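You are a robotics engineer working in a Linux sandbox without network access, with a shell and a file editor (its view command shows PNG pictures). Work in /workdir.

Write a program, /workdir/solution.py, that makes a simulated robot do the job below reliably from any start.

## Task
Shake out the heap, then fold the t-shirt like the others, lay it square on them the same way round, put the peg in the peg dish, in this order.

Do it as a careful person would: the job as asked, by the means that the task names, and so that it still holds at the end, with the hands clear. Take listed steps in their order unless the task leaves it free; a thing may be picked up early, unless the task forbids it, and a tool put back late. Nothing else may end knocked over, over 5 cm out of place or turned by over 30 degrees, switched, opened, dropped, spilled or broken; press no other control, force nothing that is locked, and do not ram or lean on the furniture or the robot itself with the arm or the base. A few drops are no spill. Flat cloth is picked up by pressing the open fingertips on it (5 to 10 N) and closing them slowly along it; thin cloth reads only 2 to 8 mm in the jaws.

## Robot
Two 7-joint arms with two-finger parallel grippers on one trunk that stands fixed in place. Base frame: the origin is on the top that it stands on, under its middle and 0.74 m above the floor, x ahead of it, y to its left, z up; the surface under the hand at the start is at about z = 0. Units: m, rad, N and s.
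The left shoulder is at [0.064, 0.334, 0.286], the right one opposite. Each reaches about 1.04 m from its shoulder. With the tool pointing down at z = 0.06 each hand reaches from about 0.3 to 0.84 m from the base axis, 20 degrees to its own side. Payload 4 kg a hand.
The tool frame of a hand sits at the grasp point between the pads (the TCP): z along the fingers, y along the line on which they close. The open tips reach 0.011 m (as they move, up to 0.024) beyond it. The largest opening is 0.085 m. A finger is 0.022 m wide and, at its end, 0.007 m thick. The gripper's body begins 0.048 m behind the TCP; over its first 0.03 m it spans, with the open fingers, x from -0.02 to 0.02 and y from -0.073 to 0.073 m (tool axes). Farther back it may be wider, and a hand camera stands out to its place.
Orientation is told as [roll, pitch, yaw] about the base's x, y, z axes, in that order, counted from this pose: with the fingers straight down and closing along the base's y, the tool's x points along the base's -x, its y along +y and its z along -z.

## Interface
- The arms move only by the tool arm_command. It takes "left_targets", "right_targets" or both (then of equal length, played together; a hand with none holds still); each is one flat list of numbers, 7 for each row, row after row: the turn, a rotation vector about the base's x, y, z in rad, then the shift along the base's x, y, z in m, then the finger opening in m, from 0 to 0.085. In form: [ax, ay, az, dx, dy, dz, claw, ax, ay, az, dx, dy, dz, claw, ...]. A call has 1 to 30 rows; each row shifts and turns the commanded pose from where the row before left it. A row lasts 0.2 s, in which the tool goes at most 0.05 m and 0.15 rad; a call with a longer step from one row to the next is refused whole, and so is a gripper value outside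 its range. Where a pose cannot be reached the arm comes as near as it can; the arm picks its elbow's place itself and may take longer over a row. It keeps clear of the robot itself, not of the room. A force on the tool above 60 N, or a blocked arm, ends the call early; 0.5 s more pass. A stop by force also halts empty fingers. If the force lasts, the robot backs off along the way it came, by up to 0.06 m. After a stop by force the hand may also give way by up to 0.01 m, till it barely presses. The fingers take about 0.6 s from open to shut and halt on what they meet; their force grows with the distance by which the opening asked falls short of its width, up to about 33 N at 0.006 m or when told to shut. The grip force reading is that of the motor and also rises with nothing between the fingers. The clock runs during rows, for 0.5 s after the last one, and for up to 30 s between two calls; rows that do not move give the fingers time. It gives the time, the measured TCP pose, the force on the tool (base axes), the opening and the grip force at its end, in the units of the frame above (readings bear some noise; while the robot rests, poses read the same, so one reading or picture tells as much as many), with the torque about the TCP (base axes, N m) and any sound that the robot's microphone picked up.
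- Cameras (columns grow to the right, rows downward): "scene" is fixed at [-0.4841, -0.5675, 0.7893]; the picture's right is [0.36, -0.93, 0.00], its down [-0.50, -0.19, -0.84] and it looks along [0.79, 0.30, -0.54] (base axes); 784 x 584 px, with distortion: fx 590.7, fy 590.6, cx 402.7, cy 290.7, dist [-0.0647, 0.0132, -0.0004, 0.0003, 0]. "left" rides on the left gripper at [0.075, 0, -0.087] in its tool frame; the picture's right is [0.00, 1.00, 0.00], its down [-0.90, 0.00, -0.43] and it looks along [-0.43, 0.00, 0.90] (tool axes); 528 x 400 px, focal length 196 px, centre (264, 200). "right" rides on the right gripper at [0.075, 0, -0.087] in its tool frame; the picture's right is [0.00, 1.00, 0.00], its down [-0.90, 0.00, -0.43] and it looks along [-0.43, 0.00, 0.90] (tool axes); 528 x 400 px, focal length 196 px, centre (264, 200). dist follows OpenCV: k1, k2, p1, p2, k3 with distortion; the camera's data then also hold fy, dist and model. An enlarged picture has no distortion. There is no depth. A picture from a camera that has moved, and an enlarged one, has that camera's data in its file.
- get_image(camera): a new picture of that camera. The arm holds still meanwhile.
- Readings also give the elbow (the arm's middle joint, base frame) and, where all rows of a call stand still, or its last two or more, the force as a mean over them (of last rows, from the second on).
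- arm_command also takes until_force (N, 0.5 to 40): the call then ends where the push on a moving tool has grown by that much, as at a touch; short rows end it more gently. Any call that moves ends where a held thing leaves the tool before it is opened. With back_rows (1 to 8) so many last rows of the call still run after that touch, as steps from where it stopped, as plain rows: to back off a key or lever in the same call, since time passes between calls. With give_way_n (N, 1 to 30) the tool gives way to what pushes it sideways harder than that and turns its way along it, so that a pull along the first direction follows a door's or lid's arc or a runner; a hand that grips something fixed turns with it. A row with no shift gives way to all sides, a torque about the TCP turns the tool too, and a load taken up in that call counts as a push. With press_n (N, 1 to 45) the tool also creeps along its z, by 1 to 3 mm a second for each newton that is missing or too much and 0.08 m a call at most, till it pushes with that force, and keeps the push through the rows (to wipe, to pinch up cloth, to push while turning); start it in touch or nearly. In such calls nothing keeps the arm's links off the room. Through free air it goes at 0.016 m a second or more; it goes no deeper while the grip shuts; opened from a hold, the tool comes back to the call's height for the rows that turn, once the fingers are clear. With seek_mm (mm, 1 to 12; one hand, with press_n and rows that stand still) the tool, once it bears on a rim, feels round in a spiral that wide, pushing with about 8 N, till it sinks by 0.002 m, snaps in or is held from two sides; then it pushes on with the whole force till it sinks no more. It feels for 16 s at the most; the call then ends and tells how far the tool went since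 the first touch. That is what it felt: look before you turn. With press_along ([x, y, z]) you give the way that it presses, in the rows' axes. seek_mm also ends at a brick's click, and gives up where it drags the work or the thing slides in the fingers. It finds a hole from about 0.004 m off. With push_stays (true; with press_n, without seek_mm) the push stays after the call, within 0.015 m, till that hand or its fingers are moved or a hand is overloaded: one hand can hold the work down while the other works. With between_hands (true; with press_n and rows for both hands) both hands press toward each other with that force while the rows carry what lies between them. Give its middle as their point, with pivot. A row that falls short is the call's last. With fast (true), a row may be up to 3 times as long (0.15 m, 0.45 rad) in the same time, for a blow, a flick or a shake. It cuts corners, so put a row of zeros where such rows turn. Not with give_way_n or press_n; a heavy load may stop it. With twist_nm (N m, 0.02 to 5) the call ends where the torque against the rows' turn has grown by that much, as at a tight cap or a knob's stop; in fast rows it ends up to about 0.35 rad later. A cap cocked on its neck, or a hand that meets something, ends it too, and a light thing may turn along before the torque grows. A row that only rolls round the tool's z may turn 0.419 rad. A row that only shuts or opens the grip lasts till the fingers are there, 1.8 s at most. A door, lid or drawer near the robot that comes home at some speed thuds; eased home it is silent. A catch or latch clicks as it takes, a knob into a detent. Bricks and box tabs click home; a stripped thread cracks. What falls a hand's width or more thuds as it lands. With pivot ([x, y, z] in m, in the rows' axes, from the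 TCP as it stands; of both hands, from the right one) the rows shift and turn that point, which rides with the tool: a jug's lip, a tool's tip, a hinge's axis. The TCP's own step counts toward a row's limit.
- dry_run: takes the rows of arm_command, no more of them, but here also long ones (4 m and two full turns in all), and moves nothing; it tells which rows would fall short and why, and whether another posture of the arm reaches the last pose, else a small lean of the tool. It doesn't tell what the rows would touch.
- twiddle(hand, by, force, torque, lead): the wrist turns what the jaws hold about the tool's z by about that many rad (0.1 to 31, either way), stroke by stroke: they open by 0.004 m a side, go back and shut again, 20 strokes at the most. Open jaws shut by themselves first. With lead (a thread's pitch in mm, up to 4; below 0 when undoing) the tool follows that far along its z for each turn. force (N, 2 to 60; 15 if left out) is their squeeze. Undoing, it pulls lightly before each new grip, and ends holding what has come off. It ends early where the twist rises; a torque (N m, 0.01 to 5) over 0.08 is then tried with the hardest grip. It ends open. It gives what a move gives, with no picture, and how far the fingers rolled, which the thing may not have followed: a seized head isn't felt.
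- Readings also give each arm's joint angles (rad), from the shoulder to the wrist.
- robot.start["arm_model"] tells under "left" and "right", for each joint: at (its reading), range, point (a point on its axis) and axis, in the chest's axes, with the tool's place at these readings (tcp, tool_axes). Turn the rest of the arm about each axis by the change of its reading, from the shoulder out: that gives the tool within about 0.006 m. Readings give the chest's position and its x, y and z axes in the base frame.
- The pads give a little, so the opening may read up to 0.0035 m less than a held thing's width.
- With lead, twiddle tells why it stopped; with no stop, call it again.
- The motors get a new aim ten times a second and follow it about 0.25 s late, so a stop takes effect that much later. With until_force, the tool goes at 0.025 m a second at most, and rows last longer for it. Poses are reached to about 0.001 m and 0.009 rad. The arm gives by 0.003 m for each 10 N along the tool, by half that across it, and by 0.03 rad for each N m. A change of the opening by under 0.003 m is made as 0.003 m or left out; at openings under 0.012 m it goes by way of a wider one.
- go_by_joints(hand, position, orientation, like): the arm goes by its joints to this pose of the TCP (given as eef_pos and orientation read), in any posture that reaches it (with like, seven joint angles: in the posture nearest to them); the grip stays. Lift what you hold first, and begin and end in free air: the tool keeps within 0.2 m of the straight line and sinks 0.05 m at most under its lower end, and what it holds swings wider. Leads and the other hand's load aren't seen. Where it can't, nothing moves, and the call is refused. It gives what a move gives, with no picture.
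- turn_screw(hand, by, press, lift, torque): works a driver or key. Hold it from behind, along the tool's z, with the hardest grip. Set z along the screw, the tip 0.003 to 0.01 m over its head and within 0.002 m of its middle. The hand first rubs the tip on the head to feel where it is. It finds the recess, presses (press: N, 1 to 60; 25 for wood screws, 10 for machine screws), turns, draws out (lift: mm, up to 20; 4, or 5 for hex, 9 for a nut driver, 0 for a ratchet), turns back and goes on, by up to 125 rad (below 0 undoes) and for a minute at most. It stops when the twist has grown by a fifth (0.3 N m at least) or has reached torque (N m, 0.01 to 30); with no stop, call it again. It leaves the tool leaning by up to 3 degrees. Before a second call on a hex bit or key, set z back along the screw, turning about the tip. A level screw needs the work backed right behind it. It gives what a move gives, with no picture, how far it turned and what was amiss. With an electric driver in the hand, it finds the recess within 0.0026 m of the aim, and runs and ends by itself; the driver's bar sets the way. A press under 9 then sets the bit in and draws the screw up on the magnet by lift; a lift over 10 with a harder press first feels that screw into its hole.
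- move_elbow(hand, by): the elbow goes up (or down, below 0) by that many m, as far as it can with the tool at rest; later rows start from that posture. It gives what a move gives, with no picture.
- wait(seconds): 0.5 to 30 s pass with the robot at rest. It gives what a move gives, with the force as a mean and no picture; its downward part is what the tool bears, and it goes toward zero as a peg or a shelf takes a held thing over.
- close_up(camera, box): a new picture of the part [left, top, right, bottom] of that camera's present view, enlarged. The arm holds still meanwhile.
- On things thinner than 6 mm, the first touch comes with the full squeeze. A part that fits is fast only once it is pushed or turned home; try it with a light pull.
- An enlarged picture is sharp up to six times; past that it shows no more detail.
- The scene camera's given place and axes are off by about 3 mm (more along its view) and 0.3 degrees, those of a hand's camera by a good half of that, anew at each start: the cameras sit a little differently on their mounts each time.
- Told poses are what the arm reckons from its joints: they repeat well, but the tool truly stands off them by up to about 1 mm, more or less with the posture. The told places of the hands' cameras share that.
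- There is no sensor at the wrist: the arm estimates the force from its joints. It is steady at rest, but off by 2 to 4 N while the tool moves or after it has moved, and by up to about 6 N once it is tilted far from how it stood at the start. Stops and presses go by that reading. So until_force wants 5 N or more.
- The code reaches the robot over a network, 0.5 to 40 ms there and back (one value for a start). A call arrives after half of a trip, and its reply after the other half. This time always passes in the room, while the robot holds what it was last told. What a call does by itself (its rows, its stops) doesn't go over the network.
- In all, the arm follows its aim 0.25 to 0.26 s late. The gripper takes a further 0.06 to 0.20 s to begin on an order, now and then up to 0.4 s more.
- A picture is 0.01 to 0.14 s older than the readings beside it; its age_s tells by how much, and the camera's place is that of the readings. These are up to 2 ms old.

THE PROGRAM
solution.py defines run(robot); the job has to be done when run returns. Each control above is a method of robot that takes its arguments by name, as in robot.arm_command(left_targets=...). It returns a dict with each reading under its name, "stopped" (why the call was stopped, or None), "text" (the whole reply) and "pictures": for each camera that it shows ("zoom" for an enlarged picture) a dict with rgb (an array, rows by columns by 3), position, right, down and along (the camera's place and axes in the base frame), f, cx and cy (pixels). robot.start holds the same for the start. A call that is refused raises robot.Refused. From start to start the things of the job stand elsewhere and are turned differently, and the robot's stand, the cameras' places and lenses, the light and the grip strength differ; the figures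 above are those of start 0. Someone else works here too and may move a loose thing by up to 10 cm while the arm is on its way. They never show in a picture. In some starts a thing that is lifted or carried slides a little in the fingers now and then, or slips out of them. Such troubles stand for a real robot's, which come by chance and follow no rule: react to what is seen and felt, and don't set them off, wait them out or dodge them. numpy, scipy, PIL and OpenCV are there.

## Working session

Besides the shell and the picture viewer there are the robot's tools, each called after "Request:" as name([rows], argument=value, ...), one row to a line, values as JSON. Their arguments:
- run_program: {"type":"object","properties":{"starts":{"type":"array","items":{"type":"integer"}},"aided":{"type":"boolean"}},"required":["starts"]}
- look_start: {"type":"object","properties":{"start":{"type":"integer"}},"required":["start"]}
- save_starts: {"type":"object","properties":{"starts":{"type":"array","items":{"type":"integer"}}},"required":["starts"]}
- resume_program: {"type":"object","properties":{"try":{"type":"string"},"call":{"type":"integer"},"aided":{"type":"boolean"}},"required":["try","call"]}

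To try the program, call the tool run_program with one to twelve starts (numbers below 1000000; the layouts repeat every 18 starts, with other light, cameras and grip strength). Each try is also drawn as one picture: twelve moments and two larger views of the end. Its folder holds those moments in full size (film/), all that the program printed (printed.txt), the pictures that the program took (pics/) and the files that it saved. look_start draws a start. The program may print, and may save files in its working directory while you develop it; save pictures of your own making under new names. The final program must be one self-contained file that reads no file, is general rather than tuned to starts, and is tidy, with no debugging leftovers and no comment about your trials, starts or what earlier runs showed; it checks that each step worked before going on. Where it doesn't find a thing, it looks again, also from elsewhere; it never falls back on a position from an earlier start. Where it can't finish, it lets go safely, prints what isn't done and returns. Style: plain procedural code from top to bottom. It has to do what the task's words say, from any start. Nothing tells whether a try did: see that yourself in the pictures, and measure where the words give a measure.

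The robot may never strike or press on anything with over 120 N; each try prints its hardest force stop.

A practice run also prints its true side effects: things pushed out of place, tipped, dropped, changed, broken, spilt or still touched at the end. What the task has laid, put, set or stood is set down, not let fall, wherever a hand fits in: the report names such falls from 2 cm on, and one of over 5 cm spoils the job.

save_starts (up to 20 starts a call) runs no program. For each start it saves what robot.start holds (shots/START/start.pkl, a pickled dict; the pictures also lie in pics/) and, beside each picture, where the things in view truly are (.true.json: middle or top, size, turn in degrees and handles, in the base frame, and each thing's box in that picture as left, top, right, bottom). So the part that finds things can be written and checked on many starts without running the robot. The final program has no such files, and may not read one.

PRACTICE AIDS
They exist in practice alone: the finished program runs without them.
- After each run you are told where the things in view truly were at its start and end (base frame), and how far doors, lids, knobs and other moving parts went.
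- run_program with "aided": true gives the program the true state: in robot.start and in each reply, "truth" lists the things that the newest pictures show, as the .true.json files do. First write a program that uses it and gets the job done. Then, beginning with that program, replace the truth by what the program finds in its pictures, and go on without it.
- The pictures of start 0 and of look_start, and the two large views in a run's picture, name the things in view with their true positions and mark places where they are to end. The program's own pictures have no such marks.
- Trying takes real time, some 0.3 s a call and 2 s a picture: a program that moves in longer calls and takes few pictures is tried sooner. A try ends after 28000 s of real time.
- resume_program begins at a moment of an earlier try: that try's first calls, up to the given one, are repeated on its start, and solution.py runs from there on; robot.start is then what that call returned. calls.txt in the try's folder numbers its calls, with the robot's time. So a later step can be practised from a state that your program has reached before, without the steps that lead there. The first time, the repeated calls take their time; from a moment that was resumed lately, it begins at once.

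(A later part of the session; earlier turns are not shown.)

```bash
cd /workdir; cat src/c_unfold.py src/d_fold.py
```

```text
# ---------------------------------------------------------------- handling cloth

def shelf_edge():
    return state['corner'][1] - 0.255


def work_middle():
    """The y of the middle of the free table between the shelf and the tray."""
    return state['corner'][1] - 0.58


def parked(hand):
    if hand == 'left':
        return to([0.19, min(shelf_edge() - 0.11, 0.12), 0.38], yaw=2.0, lean=(-0.25, 0.2), grip=OPEN, firm=STEADY)
    return to([0.3, -0.6, 0.4], yaw=2.4, grip=OPEN, firm=STEADY)


def settle_left_elbow():
    """Swing the elbow of the parked left arm back to the side away from the shelf, if it has drifted."""
    least = 1.35 if state['corner'][0] < 0.71 else 0.3
    if not least < state['reply']['left_joint angles'][0] < 2.15:
        take_posture('left', parked('left'), [1.74, 0.26, 0.97, 1.49, -0.24, 1.83, 0.36])


def on_tray(x, y, margin=0.0):
    return (x < state['tray'][0] + margin) & (y < state['tray'][1] + margin)


def beside_shelf(point):
    """Where a hand can come down or go up on its way to or from a point of the table."""
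    return [point[0], min(point[1], shelf_edge() - 0.1)]


def shirt_mask(picture, z=0.005):
    wall, edge = state['corner']
    rgb = plan_view(picture, z)
    cloth = colour_mask(rgb, 'blue') | grown(colour_mask(rgb, 'yellow'), 1) & (PLAN_Y > state['tray'][1])
    return largest_blob(cloth & ~on_tray(PLAN_X - 0.02, PLAN_Y) & (PLAN_Y < edge) & (PLAN_X > wall - 0.8))


def rising(hand):
    x, y, z = state[hand][:3]
    return to(beside_shelf([x, y]), z=max(z, 0.16), lean=None)


def overview():
    """Look down on the free table with the right hand's camera."""
    view = to([0.33, work_middle(), 0.5], yaw=np.pi, lean=(0.14, 0), grip=OPEN, firm=AIMED)
    move(left=[rising('left'), parked('left')], right=[rising('right'), view], speed=0.7)
    settle_left_elbow()
    if abs(state['reply']['right_joint angles'][0] - 0.3) > 1.3:
        take_posture('right', view, [0.65, 0.05, 0, 1.25, 0, 1.8, -0.62])
    return photograph('right')


def tip_reach(opening):
    """How far the fingertips stand beyond the TCP."""
    return 0.0571 * np.sqrt(1 - ((opening / 2 - 0.005) / 0.0571) ** 2) - 0.0328


def pinch(spots, opening=0.06, floor=0.0, leans=None):
    """Press the open fingertips on flat cloth and close them slowly along it. spots: hand -> (point, yaw)."""
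    points = {}
    for hand, (point, yaw) in spots.items():
        tips = point + np.outer([-1, 1], [-np.sin(yaw), np.cos(yaw)]) * opening / 2
        if floor < PILE_TOP and on_tray(*tips.T, 0.015).any():
            raise Setback('the spot to pinch lies too near the tray')
        lean, firmness = (leans[hand], AIMED) if leans else ((0, 0), STEADY)
        points[hand] = [to(beside_shelf(point), z=floor + 0.15, yaw=yaw, lean=lean, grip=opening, firm=firmness),
                        to(point, z=floor + 0.06, lean=lean, firm=PINCH), to(z=floor + 0.035, lean=lean, firm=PINCH)]
    paths = extend(route(speed=[0.7, 0.4, 0.15], **points), np.zeros((3, 3)))
    for path in paths.values():
        lean = np.linalg.norm(path[-1, 3:5])
        path[-3:, 2] = floor + tip_reach(opening) * np.cos(lean) + 0.011 * np.sin(lean) + np.array([0.004, 0, 0])
    play(paths)
    grips = np.r_[np.arange(opening - 0.012, 0.011, -0.012), 0, 0, 0, 0]
    rises = np.diff(tip_reach(np.r_[opening, opening, grips[:-1]]))
    rises[-4:] = [0.0006, -0.0012, 0.0012, 0.0012]
    paths = extend(staying(*spots), np.outer(rises, [0, 0, 1]), grips)
    try:
        play(paths)
    except Setback:  # the robot may take the easing of the fingertips for a lost grip
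        reached = max(state['reply'][hand + '_grip_width'] for hand in spots)
        play({hand: path[path[:, 6] < reached] for hand, path in paths.items()})
    check_holds(*spots)


def let_go(*hands):
    paths = extend(staying(*hands), np.outer([0.001, 0.001, 0.001], [0, 0, 1]), 0.05)
    for hand, path in paths.items():
        back = turn_of(path[-1]).apply([0, 0, 0.025])[0]
        paths[hand] = extend({hand: path}, [back, back])[hand]
    play(paths)


def shaken(paths, times=2):
    return extend(paths, np.outer([0, -0.09] + [0.09, -0.09] * times + [0.05, 0.04, 0], [0, 0, 1]))


def take_heap():
    """Take the crumpled shirt by its top with the right hand."""
    for height in (0.095, 0.05, 0):
        cloth = points_of(shirt_mask(overview(), 0.05))
        if len(cloth) < 1000:
            raise Setback('the shirt is not in sight')
        point = cloth[np.argmin(np.linalg.norm(cloth - cloth.mean(0), axis=1))]
        yaw = jaw_yaw('right', point, across(point - SHOULDER['right'][:2]))
        if height == 0:
            return pinch({'right': (point, yaw)})
        paths = route(right=[to(point, z=0.2, yaw=yaw, firm=STEADY), to(z=height, firm=PINCH)], speed=[0.7, 0.3])
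        play(extend(paths, np.outer([0, 0.001, 0.001, 0.001, 0.001], [0, 0, 1]), [OPEN, 0, 0, 0, 0]))
        if holds('right'):
            return


def take_lowest_tip(hand, longest):
    """Shake the shirt from one hand, trail its lowest end on the table and pinch that with the other hand.

    Returns the length of the cloth between the two grips."""
    free, side, middle = OTHER[hand], 1 if hand == 'left' else -1, work_middle()
    start = np.array([0.47, middle - 0.13 * side])
    end = np.array([0.27, middle + 0.22]) if hand == 'left' else np.array([0.36, middle - 0.27])
    way = unit(end - start)
    yaw = heading(start - SHOULDER[hand][:2]) + np.pi
    halfway = (np.array(beside_shelf(state[hand])) + start) / 2
    waypoints = {hand: [rising(hand), to(halfway, z=0.45, yaw=yaw), to(start, z=longest + 0.1)],
                 free: [rising(free), parked(free), parked(free)]}
    paths = route(speed=0.55, **waypoints)
    shake = shaken({hand: paths[hand]})[hand]
    play({hand: shake, free: extend(paths, np.zeros((len(shake) - len(paths[free]), 3)))[free]})
    check_holds(hand)
    if free == 'left':
        settle_left_elbow()
    low = longest - np.linalg.norm(end - start)
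    view = start + 0.05 * way + 0.1 * unit(SHOULDER[free][:2] - start)
    outward = unit(view - SHOULDER[free][:2])
    view = to(view, z=0.36, yaw=heading(outward) + np.pi, lean=0.3 * outward, firm=STEADY)
    waypoints = {hand: [to(z=longest), to((start + end) / 2, z=(longest + low) / 2), to(end, z=low, firm=(1, 1, 2))],
                 free: [parked(free), parked(free), view]}
    move(speed=[0.25, 0.35, 0.35], **waypoints)
    while True:
        cloth = points_of(shirt_mask(photograph(free)))
        behind = (end - cloth) @ way
        if len(cloth) > 200 and behind.max() > 0.13:
            break
        if state[hand][2] < 0.1:
            raise Setback('no end of the shirt trails on the table')
        end = end + 0.06 * way
        move(speed=0.3, **{hand: [to(end, z=max(state[hand][2] - 0.17, 0.06), lean=None, firm=STEADY)]})
    tip = end_of(cloth, -way)
    length = 0.73 * state[hand][2] + np.linalg.norm(tip - end)
    pinch({free: (tip, jaw_yaw(free, tip, across(way)))})
    return length


def carry(span, stations, speed, raised=(0, 0)):
    """Poses that take the edge held between the hands, kept along y, through stations of the left hand.

    Off the table, each hand may be raised by its own amount."""
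    turned = state['right'][5] + np.pi / 2 - heading(state['left'] - state['right'])
    yaws = {'left': np.pi / 2, 'right': np.pi / 2 if turned < np.pi + 0.4 else 1.5 * np.pi}
    waypoints = {}
    for hand, offset, extra in zip(HANDS, (0, span), raised):
        waypoints[hand] = []
        for x, y, z in stations:
            z += extra * (z > 0.035)
            x = max(x, np.interp(z, [0.4, 0.6], [0.18, 0.33])) if hand == 'right' else x
            waypoints[hand].append(to([x, y - offset, z], yaw=yaws[hand], firm=LOOSE if z > 0.1 else STEADY))
        if state['left'][2] < 0.1:
            waypoints[hand].insert(0, rising(hand))
    return route(speed=speed, **waypoints)


def lay_out(span, depth, spare=0.0):
    """Shake the shirt stretched between the hands and draw it out over the table, away from the robot.

    A spare width of cloth next to the hands is folded back on top; what still does not fit is tucked under in front."""
    far = min(state['corner'][0] - 0.08, 0.61)
    near = max(far + spare - depth - 0.02, 0.14)
    tucked = max(depth + near - far - spare, 0)
    high = shelf_edge() - 0.03
    low = max(work_middle() - (0.28 if span < 0.65 else 0.31) + span, high)
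    hanging = [(0.26, high - 0.04, depth * 0.7 + 0.1), (near + tucked + 0.01, high, depth + 0.1)]
    play(shaken(carry(span, hanging, 0.45), 2 if spare else 1))
    check_holds(*HANDS)
    top = near + depth - tucked
    stations = [(near + tucked, high, depth + 0.01), (near, high, depth - tucked), (top - 0.25, high, 0.25),
                (far - 0.02, (2 * low + high) / 3, 0.04 + spare), (far - spare, low, 0.03)]
    play(carry(span, stations, 0.3))
    check_holds(*HANDS)
    let_go(*HANDS)


def draw_out(hand, longest):
    """Change hands to the lowest tip till the grips lie far apart, then lay the shirt out between them."""
    for attempt in range(4):
        length = take_lowest_tip(hand, longest)
        if longest > 0.7 and length > 0.57:
            break
        let_go(hand)
        hand, longest = OTHER[hand], 0.78
    log('SEE length', length)
    lay_out(min(length + 0.01, 0.77), 0.45)


def pinch_pair(left, right, opening=0.06):
    """Pinch a spot with each hand, the jaws travelling across the line between them."""
    pinch({hand: (spot, jaw_yaw(hand, spot, across(left - right))) for hand, spot in zip(HANDS, (left, right))}, opening)


def lay_open(shoulder, hem, span, beyond=0.0):
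    """Lift the shirt by a line along one side, so far beyond the fold line, and lay it out again, which turns it over."""
    pinch_pair(shoulder, hem)
    lay_out(span, FOLDED_HALF + beyond + SLEEVE_REACH, beyond)


def hang_again(hand, spot):
    pinch({hand: (spot, jaw_yaw(hand, spot, across(spot - SHOULDER[hand][:2])))})
    draw_out(hand, 0.78)
# ---------------------------------------------------------------- folding and stacking

FOLD_SPAN = 0.63
GRIP_DOWN, GRIP_SPAN, CARRY_SPAN = 0.085, 0.22, 0.208
CARRY_YAW = {'left': 0, 'right': np.pi}


def sweep_off(**ways):
    """Open the jaws a little and sweep the pinched tufts flat before leaving them."""
    shifts = {hand: np.c_[np.outer([0.01, 0.04, 0.04], way), [0.003, 0.017, 0.05]] for hand, way in ways.items()}
    paths = route(speed=[0.018, 0.085, 0.17], **{
        hand: [to(state[hand][:3] + shift, lean=None, firm=(2, 1, 4)) for shift in shifts[hand]] for hand in ways})
    for path in paths.values():
        path[:, 6] = 0.03
    play(paths)


def fold_sides(shoulder, hem):
    """Hang the shirt from one fold line and lay it down in a zigzag, so that both sides go under it."""
    pinch_pair(shoulder, hem, 0.05)
    width, depth = 2 * FOLDED_HALF, FOLDED_HALF + SLEEVE_REACH
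    far, y = min(state['corner'][0] - 0.085, 0.6), shelf_edge() - 0.025
    start = far - (depth - width)
    raised = [(0.02, 0), (0.03, -0.015), (0.015, -0.015)][START % 3]
    stations = [(start - 0.08, y - 0.025, 0.35), (start - 0.04, y - 0.01, depth + 0.08)]
    play(shaken(carry(FOLD_SPAN, stations, 0.35), 0))
    check_holds(*HANDS)
    stations = [(start - 0.03, y - 0.01, depth + 0.03), (start + 0.065, y - 0.005, depth - 0.065),
                (far - 0.02, y, width + 0.02), (far - 0.02, y, width - 0.01)]
    play(carry(FOLD_SPAN, stations, 0.25, raised))
    stations = [(far - 0.15, y, 0.19), (far - 0.23, y + 0.01, 0.09), (far - width + 0.005, y + 0.02, 0.032)]
    play(carry(FOLD_SPAN, stations, 0.25))
    check_holds(*HANDS)
    sweep_off(left=[-1, 0], right=[-1, 0])


def fold_in_half(axis, length, border):
    """Lift the band by the line of its last fold and carry that over the hem, which rolls the lower half under."""
    line = length / 2 + 0.016
    sides = dict(zip(HANDS, edges_at(axis, border, line) + [INSET, -INSET]))
    pinch({hand: (on_table(axis, [line, sides[hand]]), heading(axis[1]) + 1.5 * np.pi) for hand in HANDS}, 0.05)
    stations = [(0.26, 0.14), (0.05, 0.205), (0.05, 0.206), (0.26, 0.22), (0.43, 0.175), (0.56, 0.085), (0.64, 0.04)]
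    move(speed=0.3, **{hand: [to(on_table(axis, [down, sides[hand]]), z=z, firm=(0.6, 1, 4)) for down, z in stations]
                       for hand in HANDS})
    check_holds(*HANDS)
    sweep_off(left=axis[1], right=axis[1])


def by_fingertips(paths):
    """Shift poses so that the pinched cloth, not the TCP, follows them where the hands lean."""
    return {hand: path + np.c_[turn_of(path).apply([0, 0, 0.024]) - [0, 0, 0.024], np.zeros((len(path), 4))]
            for hand, path in paths.items()}


def abreast(stations, speed, leans, firm=(1, 1, 2)):
    """Poses that take the line between the hands through stations: its middle and the way that it faces."""
    return by_fingertips(route(speed=speed, **{
        hand: [to([x - side * np.sin(angle), y + side * np.cos(angle), z],
                  yaw=angle + CARRY_YAW[hand], lean=lean, firm=firm) for x, y, z, angle in stations]
        for hand, side, lean in zip(HANDS, (CARRY_SPAN / 2, -CARRY_SPAN / 2), leans)}))


def lift_folded(axis):
    """Take the folded shirt by its shoulders and the hem under them, and turn it to face the robot.

    The jaws close across the shirt: the ridges that they raise keep the collar from drooping."""
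    facing = heading(-axis[1])
    spots = {hand: (on_table(axis, [GRIP_DOWN, side * GRIP_SPAN / 2]), facing + CARRY_YAW[hand])
             for hand, side in zip(HANDS, (-1, 1))}
    pinch(spots, 0.055, 0.002, leans={'left': (0.06, -0.3), 'right': (0, 0)})
    x, y = on_table(axis, [GRIP_DOWN, 0])
    stations = [(x, y - 0.04, 0.16, facing), (x - 0.01, y - 0.12, 0.3, 1.2), (0.42, y - 0.2, 0.38, 0.6)]
    play(abreast(stations, 0.3, [(0.3, -0.2), (0.1, 0)]))
    check_holds(*HANDS)


def lay_on_pile(pile, front):
    """Swing the hanging shirt back over the pile, let it down there and draw it forward to its place."""
    facing = heading(-pile[1])
    rear = pile[0][0] - np.interp(pile[0][1], [-0.65, -0.57], [0.09, 0.15])

    def stations(places):
        return [(*on_table(pile, [down, 0]), z, facing) for down, z in places]

    leans = [(-0.3, -1.15), (0, -0.1)]
    play(abreast([(0.36, pile[0][1] + 0.14, 0.38, 0)] + stations([(rear - 0.16, 0.38), (rear, 0.38)]), 0.3, leans))
    check_holds(*HANDS)
    places = [(rear - 0.16, 0.38), (rear - 0.16, 0.38), (rear, 0.38), (rear, 0.33), (rear - 0.02, 0.22), (rear - 0.045, 0.16)]
    play(abreast(stations(places), [0.4, 1, 0.4, 1, 1, 1], [state[hand][3:5] for hand in HANDS], (0.5, 1, 2)))
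    play(abreast(stations([(front + GRIP_DOWN, PILE_TOP + 0.042)]), 0.15, [(0.07, -0.45), (0, 0)]))
    sweep_off(left=-across(pile[1]), right=across(pile[1]))


def drag_on_pile(point, shift):
    """Pinch the edge of the shirt that lies on the pile and draw the shirt along by it."""
    way = unit(shift)
    pinch({'right': (point, jaw_yaw('right', point, way, 2.2))}, 0.05, PILE_TOP + 0.002)
    move(right=[to(z=state['right'][2] + 0.008, lean=None, firm=PINCH), to(point + shift, lean=None, firm=(2, 1, 4))], speed=0.1)
    sweep_off(right=way)
```

```bash
cd /workdir; cat src/f_job.py; cat dev/m3.py; cat dev/m3.sh; cat dev/main2.py; cat dev/hook.py
```

```text
# ---------------------------------------------------------------- the job

FLAW, PEG_GRIP = 0.035, 0.028


def look():
    """A picture of the shirt on the table and the shirt's patch in its plan."""
    picture = overview()
    cloth = points_of(shirt_mask(picture))
    if len(cloth) < 1000:
        raise Setback('the shirt is not in sight')
    picture = enlarge('right', picture, cloth)
    if state['reply']['t'] > DEV.get('until', 9999): raise Stop('NOT SQ TIME')
    return picture, shirt_mask(picture)


def advance():
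    """Look at the shirt and do the next thing that it needs. Once it is folded, returns its axis, length and logo."""
    picture, mask = look()
    border, cloth = outline_of(mask), points_of(mask)
    collar = (find_collar(border) or find_half_collar(border)) if state['setbacks'] < 3 else None
    log('SEE area', round(len(cloth) * CELL ** 2, 3), 'collar', collar)
    if collar and collar[1][1] < -0.35:
        logo = find_logo(picture, 0.022, mask)
        axis, length, flaw = folded_shape(border, collar)
        log('SEE logo', logo is not None and on_shirt(axis, logo), 'shape', axis, length, flaw)
        if flaw < 0.08:
            log('SEE band', [edges_at(axis, border, a * length) for a in (0.12, 0.3, 0.5, 0.7, 0.88)], on_shirt(axis, collar[0]))
        if logo is not None and flaw < FLAW and abs(length - FOLDED_LENGTH) < FLAW:
            return axis, length, on_shirt(axis, logo)
        if logo is not None and flaw < FLAW and abs(length - SHIRT_LENGTH) < FLAW:
            return fold_in_half(axis, length, border)
        corner = find_hem_corner(border, collar)
        if corner is not None:
            near = cloth[np.linalg.norm(cloth - border[corner], axis=1) < 0.06]
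            tip = end_of(near, unit(collar[1] - across(collar[1])), 0.035)
            if on_shirt(collar, border)[:, 1].min() > -0.2:
                return lay_open(along_shoulder(border, collar, -1, 0.06), tip, FOLD_SPAN)
            shoulder, hem = along_shoulder(border, collar, -1, 0.093), square_hem(border, collar, corner)
            log('SEE corner', on_shirt(collar, border[corner]), 'shoulder', shoulder, 'hem', hem, 'neck', neckline_depth(picture, collar, -1))
            if hem is None:
                return lay_open(along_shoulder(border, collar, -1, 0.175), tip, 0.595, BODY_HALF - FOLDED_HALF - 0.015)
            if logo is not None or neckline_depth(picture, collar, -1) > 0.003:
                return fold_sides(shoulder, hem)
            return lay_open(shoulder, hem, FOLD_SPAN)
    if collar:
        return hang_again('left', min((along_shoulder(border, collar, side, 0.16) for side in (1, -1)), key=lambda spot: spot[0]))
    corners = [spot for spot in loose_corners(border, cloth) if not on_tray(*spot, 0.05)]
    if len(cloth) * CELL ** 2 < 0.06 or not corners:
        take_heap()
        return draw_out('right', 0.58)
    spot = corners[state['setbacks'] % len(corners)]
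    return hang_again('left' if spot[1] > work_middle() + 0.2 else 'right', spot)


def put_down():
    """Lay whatever the hands still hold on the table and open them."""
    holding = [hand for hand in HANDS if holds(hand) and state[hand][2] > 0.11]
    if len(holding) == 2 and state['left'][1] > state['right'][1] + 0.4:
        span = np.linalg.norm(state['left'][:2] - state['right'][:2])
        y = work_middle() + min(span / 2, 0.28)
        play(carry(span, [(0.3, y, 0.45), (0.5, y, 0.05)], 0.35))
    elif holding:
        hand, free = holding[-1], OTHER[holding[-1]]
        points = [to(z=0.45, lean=None), to([0.33, work_middle()], z=0.55), to([0.48, work_middle()], z=0.045, firm=STEADY)]
        if len(holding) == 2:
            let_go(free)
        move(**{hand: points, free: [rising(free), parked(free), parked(free)]})
    let_go(*HANDS)


def view_tray(ahead=0.0):
    """Look down on the tray, or on what stands ahead of it, with the right hand's camera."""
    wall, edge = state['corner']
    view = to([wall - 0.62 + ahead, edge - 1.08, 0.42], yaw=np.pi, lean=(0.1, 0), grip=OPEN, firm=AIMED)
    move(left=[rising('left'), parked('left')], right=[rising('right'), view], speed=0.7)
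    return photograph('right')


def square_on_pile(pile, pile_length, length, logo):
    """Draw the shirt back to its place, which rolls its collar out; tells whether it lies square on the pile."""
    front = (pile_length - length) / 2
    for attempt in range(4):
        picture = view_tray()
        mask = stack_mask(picture, PILE_TOP + 0.01)
        seen = find_logo(picture, PILE_TOP + 0.022, mask)
        enlarge('right', picture, points_of(mask))
        if seen is None:
            return False
        off = on_shirt(pile, seen) - logo - [front, 0]
        down, sideways = on_shirt(pile, outline_of(mask)).T
        beyond = max(np.abs(sideways).max() - FOLDED_HALF, down.max() - pile_length, -down.min())
        log('SEE placed', off, 'extent', down.min(), down.max() - pile_length, sideways.min(), sideways.max())
        if np.abs(off).max() < 0.014 and beyond < 0.025:
            return True
        if np.abs(sideways).max() > FOLDED_HALF + 0.07 or np.abs(off).max() < 0.008:
            return False
        if abs(off[0]) > abs(off[1]):
            spot = np.array([front + (length - 0.015 if off[0] < 0 else 0.04) + off[0], off[1]])
            if off[0] < 0:
                spot[1] = edges_at(pile, outline_of(mask), spot[0] - 0.03).sum()
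            shift = np.array([-off[0] - 0.005 * np.sign(-off[0]), -spot[1]])
        else:
            spot, shift = off + [pile_length / 2, (0.02 - FOLDED_HALF) * np.sign(off[1])], -off
        log('SEE drag', spot, shift)
        drag_on_pile(on_table(pile, spot), on_table(pile, shift) - pile[0])
    return False


def take_off_pile():
    """Bring a shirt that lies badly on the pile back to the table."""
    cloth = points_of(stack_mask(view_tray(), PILE_TOP))
    if len(cloth) < 1000:
        raise Setback('the pile is not in sight')
    pinch({'right': (cloth.mean(0), 2.2)}, 0.07, PILE_TOP)
    move(right=[to(z=0.3), to(cloth.mean(0) + [0.1, 0], z=0.65)], speed=0.3)
    put_down()


def stack_shirt():
    """One step toward the folded shirt on the pile; tells whether it is there."""
    if not advance():
        return False
    pile, pile_length = find_pile(view_tray())
    log('PILE', pile, pile_length)
    folded = advance()
    if not folded:
        return False
    lift_folded(folded[0])
    lay_on_pile(pile, (pile_length - folded[1]) / 2)
    if square_on_pile(pile, pile_length, *folded[1:]):
        return True
    raise Stop('NOT SQUARE')
    take_off_pile()


def put_peg_away():
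    """Take the peg across its width and set it down along the middle of the dish; tells whether it lies there."""
    peg, dish = find_peg_and_dish(view_tray(0.26))
    if peg is None or dish is None:
        raise Setback('the peg or its dish is not in sight')
    if lies_in(peg, dish):
        return True
    yaw = jaw_yaw('right', peg[0], across(peg[1]))
    for attempt in range(4):
        move(right=[to(peg[0], z=0.12, yaw=yaw, grip=0.05, firm=AIMED)])
        aimed, (peg, _) = peg[0], find_peg_and_dish(photograph('right'))
        if peg is None:
            raise Setback('the peg is not in sight')
        yaw = jaw_yaw('right', peg[0], across(peg[1]), yaw)
        if np.linalg.norm(peg[0] - aimed) < 0.02:
            break
    paths = route(right=[to(peg[0], z=0.07, yaw=yaw, firm=FIXED), to(z=PEG_GRIP, firm=FIXED)], speed=[0.3, 0.15])
    play(extend(paths, np.zeros((5, 3)), [0.05, 0.02, 0, 0, 0]))
    yaw = jaw_yaw('right', dish[0], across(dish[1]))
    move(right=[to(z=0.12, firm=AIMED), to(dish[0], yaw=yaw, firm=AIMED)], speed=0.3)
    log('SEE peg', peg, 'dish', dish, state['reply']['right_grip_width'])
    if state['reply']['right_grip_width'] < 0.007:
        raise Setback('the peg is not in the jaws')
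    dish = find_peg_and_dish(photograph('right'))[1] or dish
    paths = route(right=[to(dish[0], z=0.07, firm=FIXED), to(z=PEG_GRIP + 0.005, firm=FIXED)], speed=[0.3, 0.1])
    play(extend(paths, np.outer([0, 0, 0, 0, 0.03, 0.05], [0, 0, 1]), [0, 0.03, 0.03, 0.03, 0.03, 0.03]))


def survey():
    """Find the corner of the room, from which the shelf and the walls are reckoned, and the pile on its tray."""
    corner = find_room_corner(state['robot'].start['pictures']['left'])
    yaw = np.pi / 2 + 0.4 * (state['setbacks'] % 3)
    move(left=[to([0.36, 0.0, 0.36], yaw=yaw, firm=AIMED)], right=[to([0.36, -0.5, 0.36], yaw=2.2, firm=STEADY)], speed=0.7)
    if corner is None:
        corner = find_room_corner(photograph('left'))
    if corner is None:
        raise Setback('the corner of the room is not in sight')
    state['corner'] = corner
    return find_pile(view_tray(0.08 * (state['setbacks'] % 3)))


def keep_at(step, tries):
    """Repeat a step till it reports success, letting go after each setback."""
    state['setbacks'] = 0
    for attempt in range(tries):
        try:
            if state['setbacks']:
                put_down()
            if step():
                return True
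            state['setbacks'] = 0
        except (Setback, state['robot'].Refused) as trouble:
            print('SETBACK', trouble)
            state['setbacks'] += 1
    return False


def begin(robot):
    state.update(robot=robot, corner=np.array([0.63, 0.42]))
    for hand in HANDS:
        state[hand] = np.array([0, 0, 0, 0, 0, 1.0, OPEN])
    take_reading(robot.start)
    return keep_at(survey, 4)
import sys,os; sys.path.insert(0,'/workdir/dev'); from mock import *
os.makedirs('/tmp/mock',exist_ok=True); os.chdir('/tmp/mock'); os.system('rm -f *')
src=''.join(open('/workdir/'+f).read() for f in ('src/a_motion.py','src/b_vision.py','src/c_unfold.py','src/d_fold.py','src/f_job.py','dev/hook.py'))
src=src.replace("raise Setback(f'the {hand} arm has no clear way')","c=room_clearance(bodies[hand]); i=np.unravel_index(c.argmin(),c.shape); log('BAD noway',hand,c.min(),i,c.shape,bodies[hand][i])")
src=src.replace("raise Setback('the arms would meet')","log('BAD meet',gaps.min(),np.unravel_index(gaps.argmin(),gaps.shape),where())")
src=src.replace("    counts = np.maximum(longest(slice(0, 3)) / (0.2","""    if len(sys.argv)>2 and re.search(sys.argv[2],where()):
        for hand in wishes:
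            q=follow(hand,np.concatenate([np.linspace(knots[hand][i],knots[hand][i+1],9)[1:] for i in range(len(samples))])[None])[0][7::8]
            for k,qq in zip(knots[hand][1:],q): log('KNOT',hand[0],k[:6].round(2),qq.round(2))
    counts = np.maximum(longest(slice(0, 3)) / (0.2""")
exec(src)
n=START=int(sys.argv[1])
def attempt(f,*a):
    try: return f(*a)
    except Setback as e: log('BAD setback',e); let_go(*HANDS)
def find_pile(p): state['tray']=state['corner']-[0.36,0.925]; return True
find_room_corner=(lambda f: lambda p: f(p) if p else np.array([0.64,0.43]))(find_room_corner)
def shirt_mask(p,z=0): return np.hypot(PLAN_X-TIP[0],PLAN_Y-TIP[1])<0.03
def main(robot):
    global C,TIP
    begin(robot); overview()
    A=np.array; wall,edge=state['corner']; far=min(wall-0.08,0.61)
    TIP=A([0.47,work_middle()-0.12])
    attempt(hang_again,'left',A([far-0.41,edge-0.45])); overview()
    TIP=A([0.48,work_middle()+0.12])
    attempt(hang_again,'right',A([far-0.36,edge-0.75])); overview()
    attempt(lay_open,A([far-0.01,edge-0.85]),A([far-0.33,edge-0.37]),0.6,True); overview()
    attempt(lay_open,A([far-0.3,edge-0.89]),A([far-0.31,edge-0.29]),0.6,False); overview()
    C=A([min(wall-0.08,0.61)+0.02-0.14,shelf_edge()+0.05]); ax=(C,A([0,-1.0]))
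    attempt(fold_sides,on_table(ax,[0.06,-0.155]),on_table(ax,[0.665,-0.155])); overview()
    ax=(A([min(wall-0.085,0.6)-0.16,shelf_edge()+0.04]),ax[1])
    border=on_table(ax,[[a,b] for a in np.arange(0,0.7,0.01) for b in (-0.135,0.135)])
    attempt(fold_in_half,ax,0.68,border); overview()
    attempt(lift_folded,(ax[0]-[0,0.28],ax[1]))
    pile=(A([wall-0.385,edge-1.085+(0.02 if n in(5,) else 0)]),A([-1.0,0]))
    attempt(lay_on_pile,pile); view_tray()
    attempt(drag_on_pile,on_table(pile,[0.27,0]),A([-0.075,0])); view_tray()
    attempt(drag_on_pile,on_table(pile,[0.18,-0.12]),A([0,0.02])); view_tray(); view_tray(0.26)
run(Mock(n,globals()))
for n in $1; do python dev/m3.py $n $2; echo == $n; grep -A20 EXC /tmp/mock/log.txt; grep -E "KNOT|BAD|!! ok|^#.*arm_command" /tmp/mock/log.txt | sed "s/'err': 0.0, //g; s/\[[0-9]*s t=.*arm_command//; s/stop=None//; s/[{}':]//g" | awk '/!!/{printf "%s",$0; next}{printf "\n%s",$0}' | sed 's/  */ /g' | grep -E "${3:-.}" | cut -c1-170; done
class Stop(Exception): pass
def main(robot):
    DEV['until'] = 270
    DEV['snap'] = 'fold_sides$|fold_sides>call|lay_on_pile>call|lift_folded>call'
    begin(robot)
    try:
        if keep_at(stack_shirt, 25): log('STACKED')
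    except Stop as e:
        log(str(e))
        if 'TIME' in str(e): return
    if keep_at(put_peg_away, 5): log('PEG DONE')
# ---- development harness
import time, pickle, os, re, sys, traceback
np.set_printoptions(precision=3, suppress=True, linewidth=220)
DEV = dict(n=0, t0=time.time(), cpu=time.process_time())
START = int(re.findall(r'start(\d+)', os.getcwd())[0]) if re.findall(r'start(\d+)', os.getcwd()) else -1
def log(*a):
    with open('log.txt', 'a') as f: f.write(' '.join(str(x) for x in a) + '\n')
def where():
    return '>'.join(f.name for f in traceback.extract_stack() if (f.name in globals() or f.name == 'call') and f.name not in ('where', 'run', 'main', 'play', 'move'))
class Spy:
    def __init__(self, robot): self.robot = robot; self.start = robot.start; self.Refused = robot.Refused
    def __getattr__(self, name):
        def call(**kw):
            cpu = time.process_time() - DEV['cpu']
            r = getattr(self.robot, name)(**kw); DEV['n'] += 1; n = DEV['n']
            head = f"#{n} [{time.time()-DEV['t0']:.0f}s t={r.get('t', 0):.1f} cpu={cpu:.2f}] {name} {where()[:-5]}"
            T = next((t for t in r.get('truth') or [] if isinstance(t, dict) and 'lies_open' in t), None)
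            if name in ('get_image', 'close_up'):
                log(head, *(['\n     T', {k: v for k, v in T.items() if k not in ('box', 'name', 'corners')}] if T else []))
                p = r['pictures']['zoom' if name == 'close_up' else kw['camera']]
                pickle.dump(dict(p, truth=T, corner=state['corner'], poses={h: state[h].copy() for h in HANDS}), open(f"p{n:03d}_{('x>x>'+where()).split('>')[-3]}_{kw['camera']}{'z' if name == 'close_up' else ''}.pkl", 'wb'))
            elif 'left_eef_pos' in r:
                hs = [h for h in HANDS if h + '_targets' in kw or kw.get('hand') == h]
                rows = len(kw.get(hs[0] + '_targets', [])) // 7 if hs else 0
                log(head, f"rows={rows} stop={r['stopped']}", *[f"\n     {h[0]} {np.array(r[h+'_eef_pos'])} o={Rotation.from_euler('xyz', r[h+'_orientation']).apply([0,0,-1])[:2].round(2)} F={r[h+'_wrist_force']} w={r[h+'_grip_width']} f={r[h+'_finger_force']} q={np.round(r[h+'_joint angles'], 2)}" for h in hs])
                for k, v in r.items():
                    if k not in ('stopped', 'text', 't', 'truth', 'pictures') and not k.startswith(('left_', 'right_', 'chest')) and 'allow a turn' not in k: log('     !!', k, v)
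            pickle.dump({k: v for k, v in state.items() if k not in ('robot', 'reply')}, open(f's{n:03d}.st', 'wb'))
            DEV['cpu'] = time.process_time()
            if name == 'arm_command' and DEV.get('snap') and re.search(DEV['snap'], where()):
                DEV['n'] += 1; p = self.robot.get_image(camera='scene')['pictures']['scene']
                cv2.imwrite(f"q{n:03d}_{where().split('>')[-2]}.jpg", p['rgb'][..., ::-1])
                pickle.dump({k: v for k, v in state.items() if k not in ('robot', 'reply')}, open(f's{n+1:03d}.st', 'wb'))
            return r
        return call
def restore(robot, folder, n):
    state.update(pickle.load(open(f'/workdir/runs/{folder}/s{n:03d}.st', 'rb')), robot=robot); DEV['n'] = n
    r = robot.start if 'left_joint angles' in robot.start else robot.wait(seconds=0.5)
    take_reading(r)
print = log
def take_reading(reply, inner=take_reading):
    inner(reply)
    pickle.dump({k: v for k, v in state.items() if k not in ('robot', 'reply')}, open(f"s{DEV['n']:03d}.st", 'wb'))
class Stop(Exception): pass
def run(robot):
    try: main(Spy(robot))
    except Exception: log('EXC', traceback.format_exc())
```

```bash
cd /workdir; cat src/b_vision.py; cat dev/ed.py dev/x.sh dev/r.sh; cat dev/story.py; cat dev/e7.py; nproc
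```

```text
# ---------------------------------------------------------------- pictures
# Plans are pictures redrawn as seen from straight above: columns run along x, rows along y.

CELL = 0.002
PLAN_ORIGIN = np.array([-0.25, -1.0])
PLAN_SIZE = (550, 800)
PLAN_X, PLAN_Y = np.meshgrid(*(PLAN_ORIGIN[k] + CELL * np.arange(PLAN_SIZE[k]) for k in (0, 1)))


def camera_matrix(picture):
    right, down, along = (np.array(picture[key]) for key in ('right', 'down', 'along'))
    return np.array([picture['f'] * right + (picture['cx'] - 0.5) * along,
                     picture['f'] * down + (picture['cy'] - 0.5) * along, along])


def project(picture, points):
    pixels = (np.asarray(points) - picture['position']) @ camera_matrix(picture).T
    return pixels[..., :2] / np.maximum(pixels[..., 2:], 1e-3)


def table_grey(picture):
    pixels = picture['rgb'][::6, ::6].reshape(-1, 3).astype(np.float32)
    greys = pixels[(pixels.min(1) > 50) & (np.ptp(pixels, axis=1) < 0.27 * pixels.max(1))]
    return np.median(greys, axis=0) if len(greys) > 100 else np.full(3, 130, np.float32)


def plan_view(picture, z):
    cells = np.array([[CELL, 0, 0], [0, CELL, 0], np.r_[PLAN_ORIGIN, z] - picture['position']]).T
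    warp = camera_matrix(picture) @ cells
    rgb = cv2.GaussianBlur(picture['rgb'] * (130 / picture.get('grey', table_grey(picture))), (0, 0), 0.7)
    rgb = cv2.warpPerspective(rgb, warp, PLAN_SIZE, flags=cv2.INTER_LINEAR | cv2.WARP_INVERSE_MAP)
    rgb[warp[2, 0] * np.arange(PLAN_SIZE[0]) + warp[2, 1] * np.arange(PLAN_SIZE[1])[:, None] + warp[2, 2] < 0.01] = 0
    return rgb


def photograph(hand):
    return state['robot'].get_image(camera=hand)['pictures'][hand]


def enlarge(hand, picture, points):
    """A sharper picture of the part of the view that holds the points of the table."""
    pixels = project(picture, np.c_[points, np.zeros(len(points))])
    size = np.array(picture['rgb'].shape[1::-1])
    half = size * np.clip(((np.ptp(pixels, axis=0) + 24) / size).max(), 0.18, 1) / 2
    middle = np.clip((pixels.min(0) + pixels.max(0)) / 2, half, size - half)
    box = np.r_[middle - half, middle + half].round().astype(int).tolist()
    return dict(state['robot'].close_up(camera=hand, box=box)['pictures']['zoom'], grey=table_grey(picture))


def colour_mask(rgb, colour):
    red, green, blue = cv2.split(rgb)
    total = red + green + blue + 30
    if colour == 'blue':
        return (blue - red > 0.1 * total) & (blue > green)
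    if colour == 'green':
        return (green - red > 0.08 * total) & (green > blue)
    if colour == 'red':
        return (red - green > 0.13 * total) & (green - blue < 0.08 * total)
    return (green - blue > 0.1 * total) & (red > green)


def grown(mask, cells):
    return cv2.dilate(mask.astype(np.uint8), np.ones((2 * cells + 1,) * 2, np.uint8)) > 0


def largest_blob(mask):
    """The largest patch of a mask, with its holes filled."""
    mask = cv2.morphologyEx(mask.astype(np.uint8), cv2.MORPH_OPEN, np.ones((3, 3), np.uint8))
    outlines = cv2.findContours(mask, cv2.RETR_EXTERNAL, cv2.CHAIN_APPROX_NONE)[0]
    blob = np.zeros_like(mask)
    if outlines:
        cv2.drawContours(blob, [max(outlines, key=cv2.contourArea)], -1, 1, -1)
    return blob > 0


def points_of(mask):
    return np.c_[PLAN_X[mask], PLAN_Y[mask]]


def box_of(points):
    """Middle, long axis, length and width of the smallest rectangle round the points."""
    corners = cv2.boxPoints(cv2.minAreaRect((1000 * points).astype(np.float32))).astype(float) / 1000
    long, short = sorted((corners[1] - corners[0], corners[2] - corners[1]), key=np.linalg.norm, reverse=True)
    return corners.mean(0), unit(long), np.linalg.norm(long), np.linalg.norm(short)


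def end_of(cloth, direction, radius=0.045):
    """The middle of the cloth that lies farthest in a direction."""
    return cloth[np.linalg.norm(cloth - cloth[np.argmax(cloth @ direction)], axis=1) < radius].mean(0)


def outline_of(mask):
    """The border of a patch, anticlockwise, with a point every cell's width."""
    border = max(cv2.findContours(mask.astype(np.uint8), cv2.RETR_EXTERNAL, cv2.CHAIN_APPROX_NONE)[0], key=len)
    border = gaussian_filter1d(border[::-1, 0] * CELL + PLAN_ORIGIN, 1.5, axis=0, mode='wrap')
    run = np.r_[0, np.cumsum(np.linalg.norm(np.diff(border, axis=0), axis=1))]
    return np.stack([np.interp(np.arange(0, run[-1], CELL), run, column) for column in border.T], 1)


def turns_of(border, steps):
    """How much a border turns outward within so many steps either way."""
    before, after = border - np.roll(border, steps, 0), np.roll(border, -steps, 0) - border
    return np.arctan2(before[:, 0] * after[:, 1] - before[:, 1] * after[:, 0], (before * after).sum(1))


def corners_of(border, steps, least):
    turn = turns_of(border, steps)
    return np.flatnonzero((turn > least) & (turn >= maximum_filter1d(turn, 2 * steps + 1, mode='wrap')))


def find_room_corner(picture):
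    """Where the green mat of the next bench meets the back wall; the shelf and the side wall are reckoned from it."""
    mat = points_of(largest_blob(colour_mask(plan_view(picture, 0), 'green')))
    if len(mat) < 500:
        return None
    edge = np.percentile(mat[:, 1], 0.5) - 0.005
    return np.array([mat[mat[:, 1] < edge + 0.025, 0].max(), edge])


# ---------------------------------------------------------------- reading the shirt
# Places on the shirt are [down, sideways] from the middle between the two tips of its collar.

SHIRT_LENGTH, COLLAR_HALF, BODY_HALF, SLEEVE_REACH = 0.68, 0.073, 0.238, 0.355
FOLDED_HALF, FOLDED_LENGTH, PILE_TOP = 0.14, 0.36, 0.043
HEM_LINE, INSET = 0.148, 0.014


def on_table(collar, places):
    middle, down = collar
    return middle + np.asarray(places) @ np.array([down, across(down)])


def on_shirt(collar, points):
    middle, down = collar
    return (points - middle) @ np.array([down, across(down)]).T


def find_collar(border):
    """The shallow arc between two sharp tips: its middle and the way down the shirt, or None."""
    best, collar = 1.15, None
    tips, sharp, wide = corners_of(border, 6, 0.5), turns_of(border, 6), turns_of(border, 22)
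    for first in tips:
        for last in tips:
            steps = (last - first) % len(border)
            width = np.linalg.norm(border[last] - border[first])
            if not (60 < steps < 100 and width > 0.11):
                continue
            guess = (border[first] + border[last]) / 2, across(unit(border[last] - border[first]))
            down, sideways = on_shirt(guess, np.roll(border, -first, 0)[:steps + 1]).T
            arc = 1 - (2 * sideways / width) ** 2
            depth = down @ arc / (arc @ arc)
            excess = [np.std(down - depth * arc) / 0.005, abs(steps * CELL - 0.154) / 0.02, 1 - depth / 0.014,
                      (0.95 - sharp[[first, last]].min()) / 0.35, (wide[[first, last]].max() - 1.2) / 0.3]
            misfit = np.linalg.norm(np.maximum(excess, 0))
            if misfit < best:
                best, collar = misfit, guess
    return collar


def find_half_collar(border):
    """The collar, told from one sharp tip with the arc on one side and the straight shoulder on the other; or None."""
    best, collar = 1, None
    sharp, wide = turns_of(border, 6), turns_of(border, 22)
    for tip in corners_of(border, 6, 0.9):
        for side in (1, -1):
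            walk = np.roll((border - border[tip])[::side], -tip if side > 0 else tip + 1, 0)
            along = unit(walk[65] - walk[14])
            ahead, inward = (walk @ np.array([along, side * across(along)]).T).T
            near, far = np.arctan2(inward[[-10, -30]], -ahead[[-10, -30]])
            excess = [np.ptp(inward[14:65]) / 0.006, (inward[14] - 0.0065) / 0.006, (near - 0.93) / 0.4,
                      (wide[tip] - 0.9) / 0.55, max(far - near + 0.15, 0) / 0.2, max(1.2 - sharp[tip], 0) / 0.35]
            if np.linalg.norm(excess) < best:
                best, down = np.linalg.norm(excess), 0.3 * along + 0.954 * side * across(along)
                collar = border[tip] + side * COLLAR_HALF * across(down), down
    return collar


def neckline_depth(picture, collar, side):
    """How much darker than its surroundings the seam of the front neckline is on one side."""
    blue = cv2.GaussianBlur(picture['rgb'][..., 2].astype(np.float32), (0, 0), 0.6)
    share, depths = np.linspace(0.35, 0.8, 40), []
    for drop in np.arange(0.08, 0.126, 0.005):
        sideways = side * (0.088 * share + np.arange(-0.02, 0.0205, 0.001)[:, None])
        points = on_table(collar, np.dstack([drop * (1 - share ** 2) + 0 * sideways, sideways]))
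        pixels = project(picture, np.dstack([points, 0 * sideways + 0.005])).astype(np.float32)
        levels = np.log(cv2.remap(blue, pixels[..., 0], pixels[..., 1], cv2.INTER_LINEAR) + 1)
        depths.append(np.percentile((levels[:-12] + levels[12:]) / 2 - levels[6:-6], 25, axis=1).max())
    return max(depths)


def find_hem_corner(border, collar):
    """The corner of the hem on the side nearer the robot, as an index into the border; or None."""
    best, found = 1, None
    for index in corners_of(border, 12, 0.8):
        down, sideways = on_shirt(collar, border[index])
        longer = np.hypot(down, sideways) - np.hypot(SHIRT_LENGTH, BODY_HALF)
        askew = np.arctan2(-sideways, down) - np.arctan2(BODY_HALF, SHIRT_LENGTH)
        misfit = np.hypot((longer + 0.03) / 0.085, (askew - 0.05) / 0.28)
        if misfit < best:
            best, found = misfit, index
    return found


def square_hem(border, collar, index):
    """Where the line to pinch meets a hem that lies flat and single from its corner, or None."""
    hem = np.roll(border, -index, 0)
    seam = hem[::-1]
    along_hem, along_seam = unit(hem[80] - hem[10]), unit(seam[120] - seam[10])
    crooked = np.abs((hem[10:80] - hem[10]) @ across(along_hem)).max()
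    if crooked > 0.012 or abs(along_hem @ along_seam) > 0.22 or along_seam @ collar[1] > -0.97:
        return None
    inward = np.abs((hem[:80] - seam[25:120].mean(0)) @ across(along_seam))
    return hem[np.argmin(np.abs(inward - BODY_HALF + HEM_LINE))] + INSET * along_seam


def along_shoulder(border, collar, side, distance):
    """Just inside the upper edge of a shoulder or sleeve, so far from the tip of the collar."""
    tip = np.argmin(np.linalg.norm(border - on_table(collar, [0, side * COLLAR_HALF]), axis=1))
    edge = np.roll(border, side * round(distance / CELL) - tip, 0)
    return edge[0] + INSET * across(unit(edge[8] - edge[-8]))


def loose_corners(border, cloth):
    """Spots just inside the corners of the cloth; the near and square ones, likely of the hem, come first."""
    found = []
    for index in corners_of(border, 22, 1.0):
        walk = np.roll(border, -index, 0) - border[index]
        crooked = max(np.abs(leg @ across(unit(leg[-1]))).max() for leg in (walk[:95], walk[:-95:-1]))
        misfit = crooked / 0.02 + abs(unit(walk[95]) @ unit(walk[-95]))
        spot = cloth[np.linalg.norm(cloth - border[index], axis=1) < 0.045].mean(0)
        found.append((min(misfit, 1.6) + 4 * spot[0], spot))
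    return [spot for _, spot in sorted(found, key=lambda entry: entry[0])]


def folded_shape(border, collar):
    """For a shirt with both sides folded in: its axis and length, and how far it is off a neat band."""
    down, sideways = on_shirt(collar, border).T
    length = np.percentile(down[np.abs(sideways) < 0.1], 90)
    edges = [(down > 0.08) & (down < length - 0.04) & (side * sideways > 0) for side in (1, -1)]
    if length < 0.25 or min(edge.sum() for edge in edges) < 40:
        return collar, length, 1
    slope, offset = np.mean([np.polyfit(down[edge], sideways[edge], 1) for edge in edges], 0)
    axis = on_table(collar, [0, offset]), unit(collar[1] + slope * across(collar[1]))
    down, sideways = on_shirt(axis, border).T
    flaw = max(np.abs(np.abs(sideways[edges[0] | edges[1]]) - FOLDED_HALF).max(), abs(offset), -down.min())
    return axis, np.median(down[(np.abs(sideways) < 0.11) & (down > 0.15)]), flaw


def edges_at(axis, border, down):
    """How far sideways the two edges of a folded shirt lie, so far down from its collar."""
    places = on_shirt(axis, border)
    sideways = places[np.abs(places[:, 0] - down) < 0.015, 1]
    return np.array([sideways.min(), sideways.max()])


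def stack_mask(picture, z):
    """The patch of cloth on the tray."""
    return largest_blob(colour_mask(plan_view(picture, z), 'blue') & (PLAN_Y < SHOULDER['right'][1] - 0.04))


def find_logo(picture, z, mask):
    logo = points_of(largest_blob(colour_mask(plan_view(picture, z), 'yellow') & grown(mask, 8)))
    return logo.mean(0) if len(logo) > 150 else None


def find_pile(picture):
    """The folded shirts beside the right arm: their axis and length. The logo tells which way they lie."""
    mask = stack_mask(picture, PILE_TOP - 0.008)
    logo = find_logo(picture, PILE_TOP, mask)
    if mask.sum() * CELL ** 2 < 0.06 or logo is None:
        raise Setback('the pile is not in sight')
    state['tray'] = points_of(mask).max(0) + [0.025, 0.028]
    middle, down, length, _ = box_of(points_of(mask))
    down = down * np.sign((logo - middle) @ across(down))
    return (middle - down * length / 2, down), length


def find_peg_and_dish(picture):
    """The boxes round the red peg and the yellow dish; None for one that is not seen whole."""
    boxes = []
    for colour, z, least, most in (('red', 0.012, 0.06, 0.1), ('yellow', 0.028, 0.11, 0.16)):
        points = points_of(largest_blob(colour_mask(plan_view(picture, z), colour) & (PLAN_Y < work_middle())))
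        box = box_of(points) if len(points) > 100 else None
        boxes.append(box if box and least < box[2] < most else None)
    return boxes


def lies_in(peg, dish):
    ends = on_shirt(dish[:2], on_table(peg[:2], [[-peg[2] / 2, 0], [peg[2] / 2, 0]]))
    return (np.abs(ends) < np.array(dish[2:]) / 2).all()

def sub(f,a,b):
    s=open(f).read(); assert s.count(a)==1,(f,a,s.count(a)); open(f,'w').write(s.replace(a,b))
def cut(f,a,b,new):
    s=open(f).read(); i=s.index(a); j=s.index(b,i) if b else len(s); open(f,'w').write(s[:i]+new+s[j:])
A,B,C,D,F=['/workdir/src/'+x for x in ('a_motion.py','b_vision.py','c_unfold.py','d_fold.py','f_job.py')]
#!/bin/bash
cd /workdir; ./mk.sh src/a_motion.py src/b_vision.py src/c_unfold.py src/d_fold.py src/f_job.py dev/hook.py dev/$1.py; echo "VAR = ${2:-0}" >> solution.py
# summary of the newest run: log lines + sheet of snaps and pictures
R=$(ls -d /workdir/runs/* | tail -1); echo $R; grep -A12 EXC $R/log.txt | tail -4; grep -E "^(SHAPE|PLACED|SETB|SEE)|T \{" $R/log.txt | uniq | sed "s/'//g; s/array//g" | cut -c1-230
python - <<P
import sys; sys.path.insert(0,'/workdir/dev'); from util import *
fs=sorted(glob.glob('$R/q*.jpg')+glob.glob('$R/p*z.pkl')+glob.glob('$R/p*_transfer_*.pkl')+glob.glob('$R/p*_main_*.pkl'),key=lambda f:os.path.basename(f)[1:4])
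ims=[np.array(Image.open(f))[150:584,210:784] if f.endswith('jpg') else load(f)['rgb'] for f in fs]
sheet(ims[${1:-0}:],${2:-4},'/workdir/v/a.png',${3:-420},[os.path.basename(f)[:-4] for f in fs][${1:-0}:])
P
import sys,re,glob
for d in sorted(glob.glob('/workdir/runs/'+sys.argv[1]+'*')):
    out=[];last=None
    for l in open(d+'/log.txt'):
        m=re.match(r'#(\d+) \[(\d+)s t=([\d.]+).*?\] (\w+) (\S*)',l)
        if m:
            n,rt=m[1],m[2]
            if m[4]=='close_up': out.append(f'[{n}]'); last=None
            elif m[4]=='arm_command':
                w=[x for x in m[5].split('>') if x not in('keep_at','begin','survey','stack_shirt','advance','look','overview','call','')]
                k=(w[1] if w[0]=='draw_out' and len(w)>1 else w[0]) if w else None
                if k=='take_lowest_tip' and len(w)>2 and 'pinch' in w: k='tip'
                elif k in('take_lowest_tip','let_go'): last=None; k=None
                if k and k!=last: out.append(k)
                last=k; t=m[3]
        elif re.match('SETBACK|EXC|STACKED|NOT SQ|PEG DONE',l): out.append('<'+l.strip()[:110].replace('SETBACK ','')+'>')
    print(d[-11:],f't={t} real={rt}',' '.join(out))
exec(open('/workdir/dev/ev.py').read())
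log=lambda *a:None
def rec(name):
    def f(*a): R.append((name,a))
    return f
for name in 'fold_in_half lay_open fold_sides take_heap draw_out hang_again'.split(): globals()[name]=rec(name)
ims=[]
for p in dataset(sys.argv[1]):
    state['corner']=p['corner']; state['tray']=p['corner']-[0.36,0.925]; look=lambda:(p,p['mask']); R=[]; r=advance()
    name,a=R[0] if R else ('folded',())
    if name=='hang_again': name=a[0]
    if name=='lay_open': name+=' +' if len(a)>3 else ''
    im=tile(p,[(x,(255,0,0)) for x in a if isinstance(x,np.ndarray) and x.shape==(2,)],0.0062); cv2.putText(im,name,(2,10),0,0.4,(0,255,0)); ims.append(im)
sheet(ims,10,'/workdir/v/a.png')
2
```

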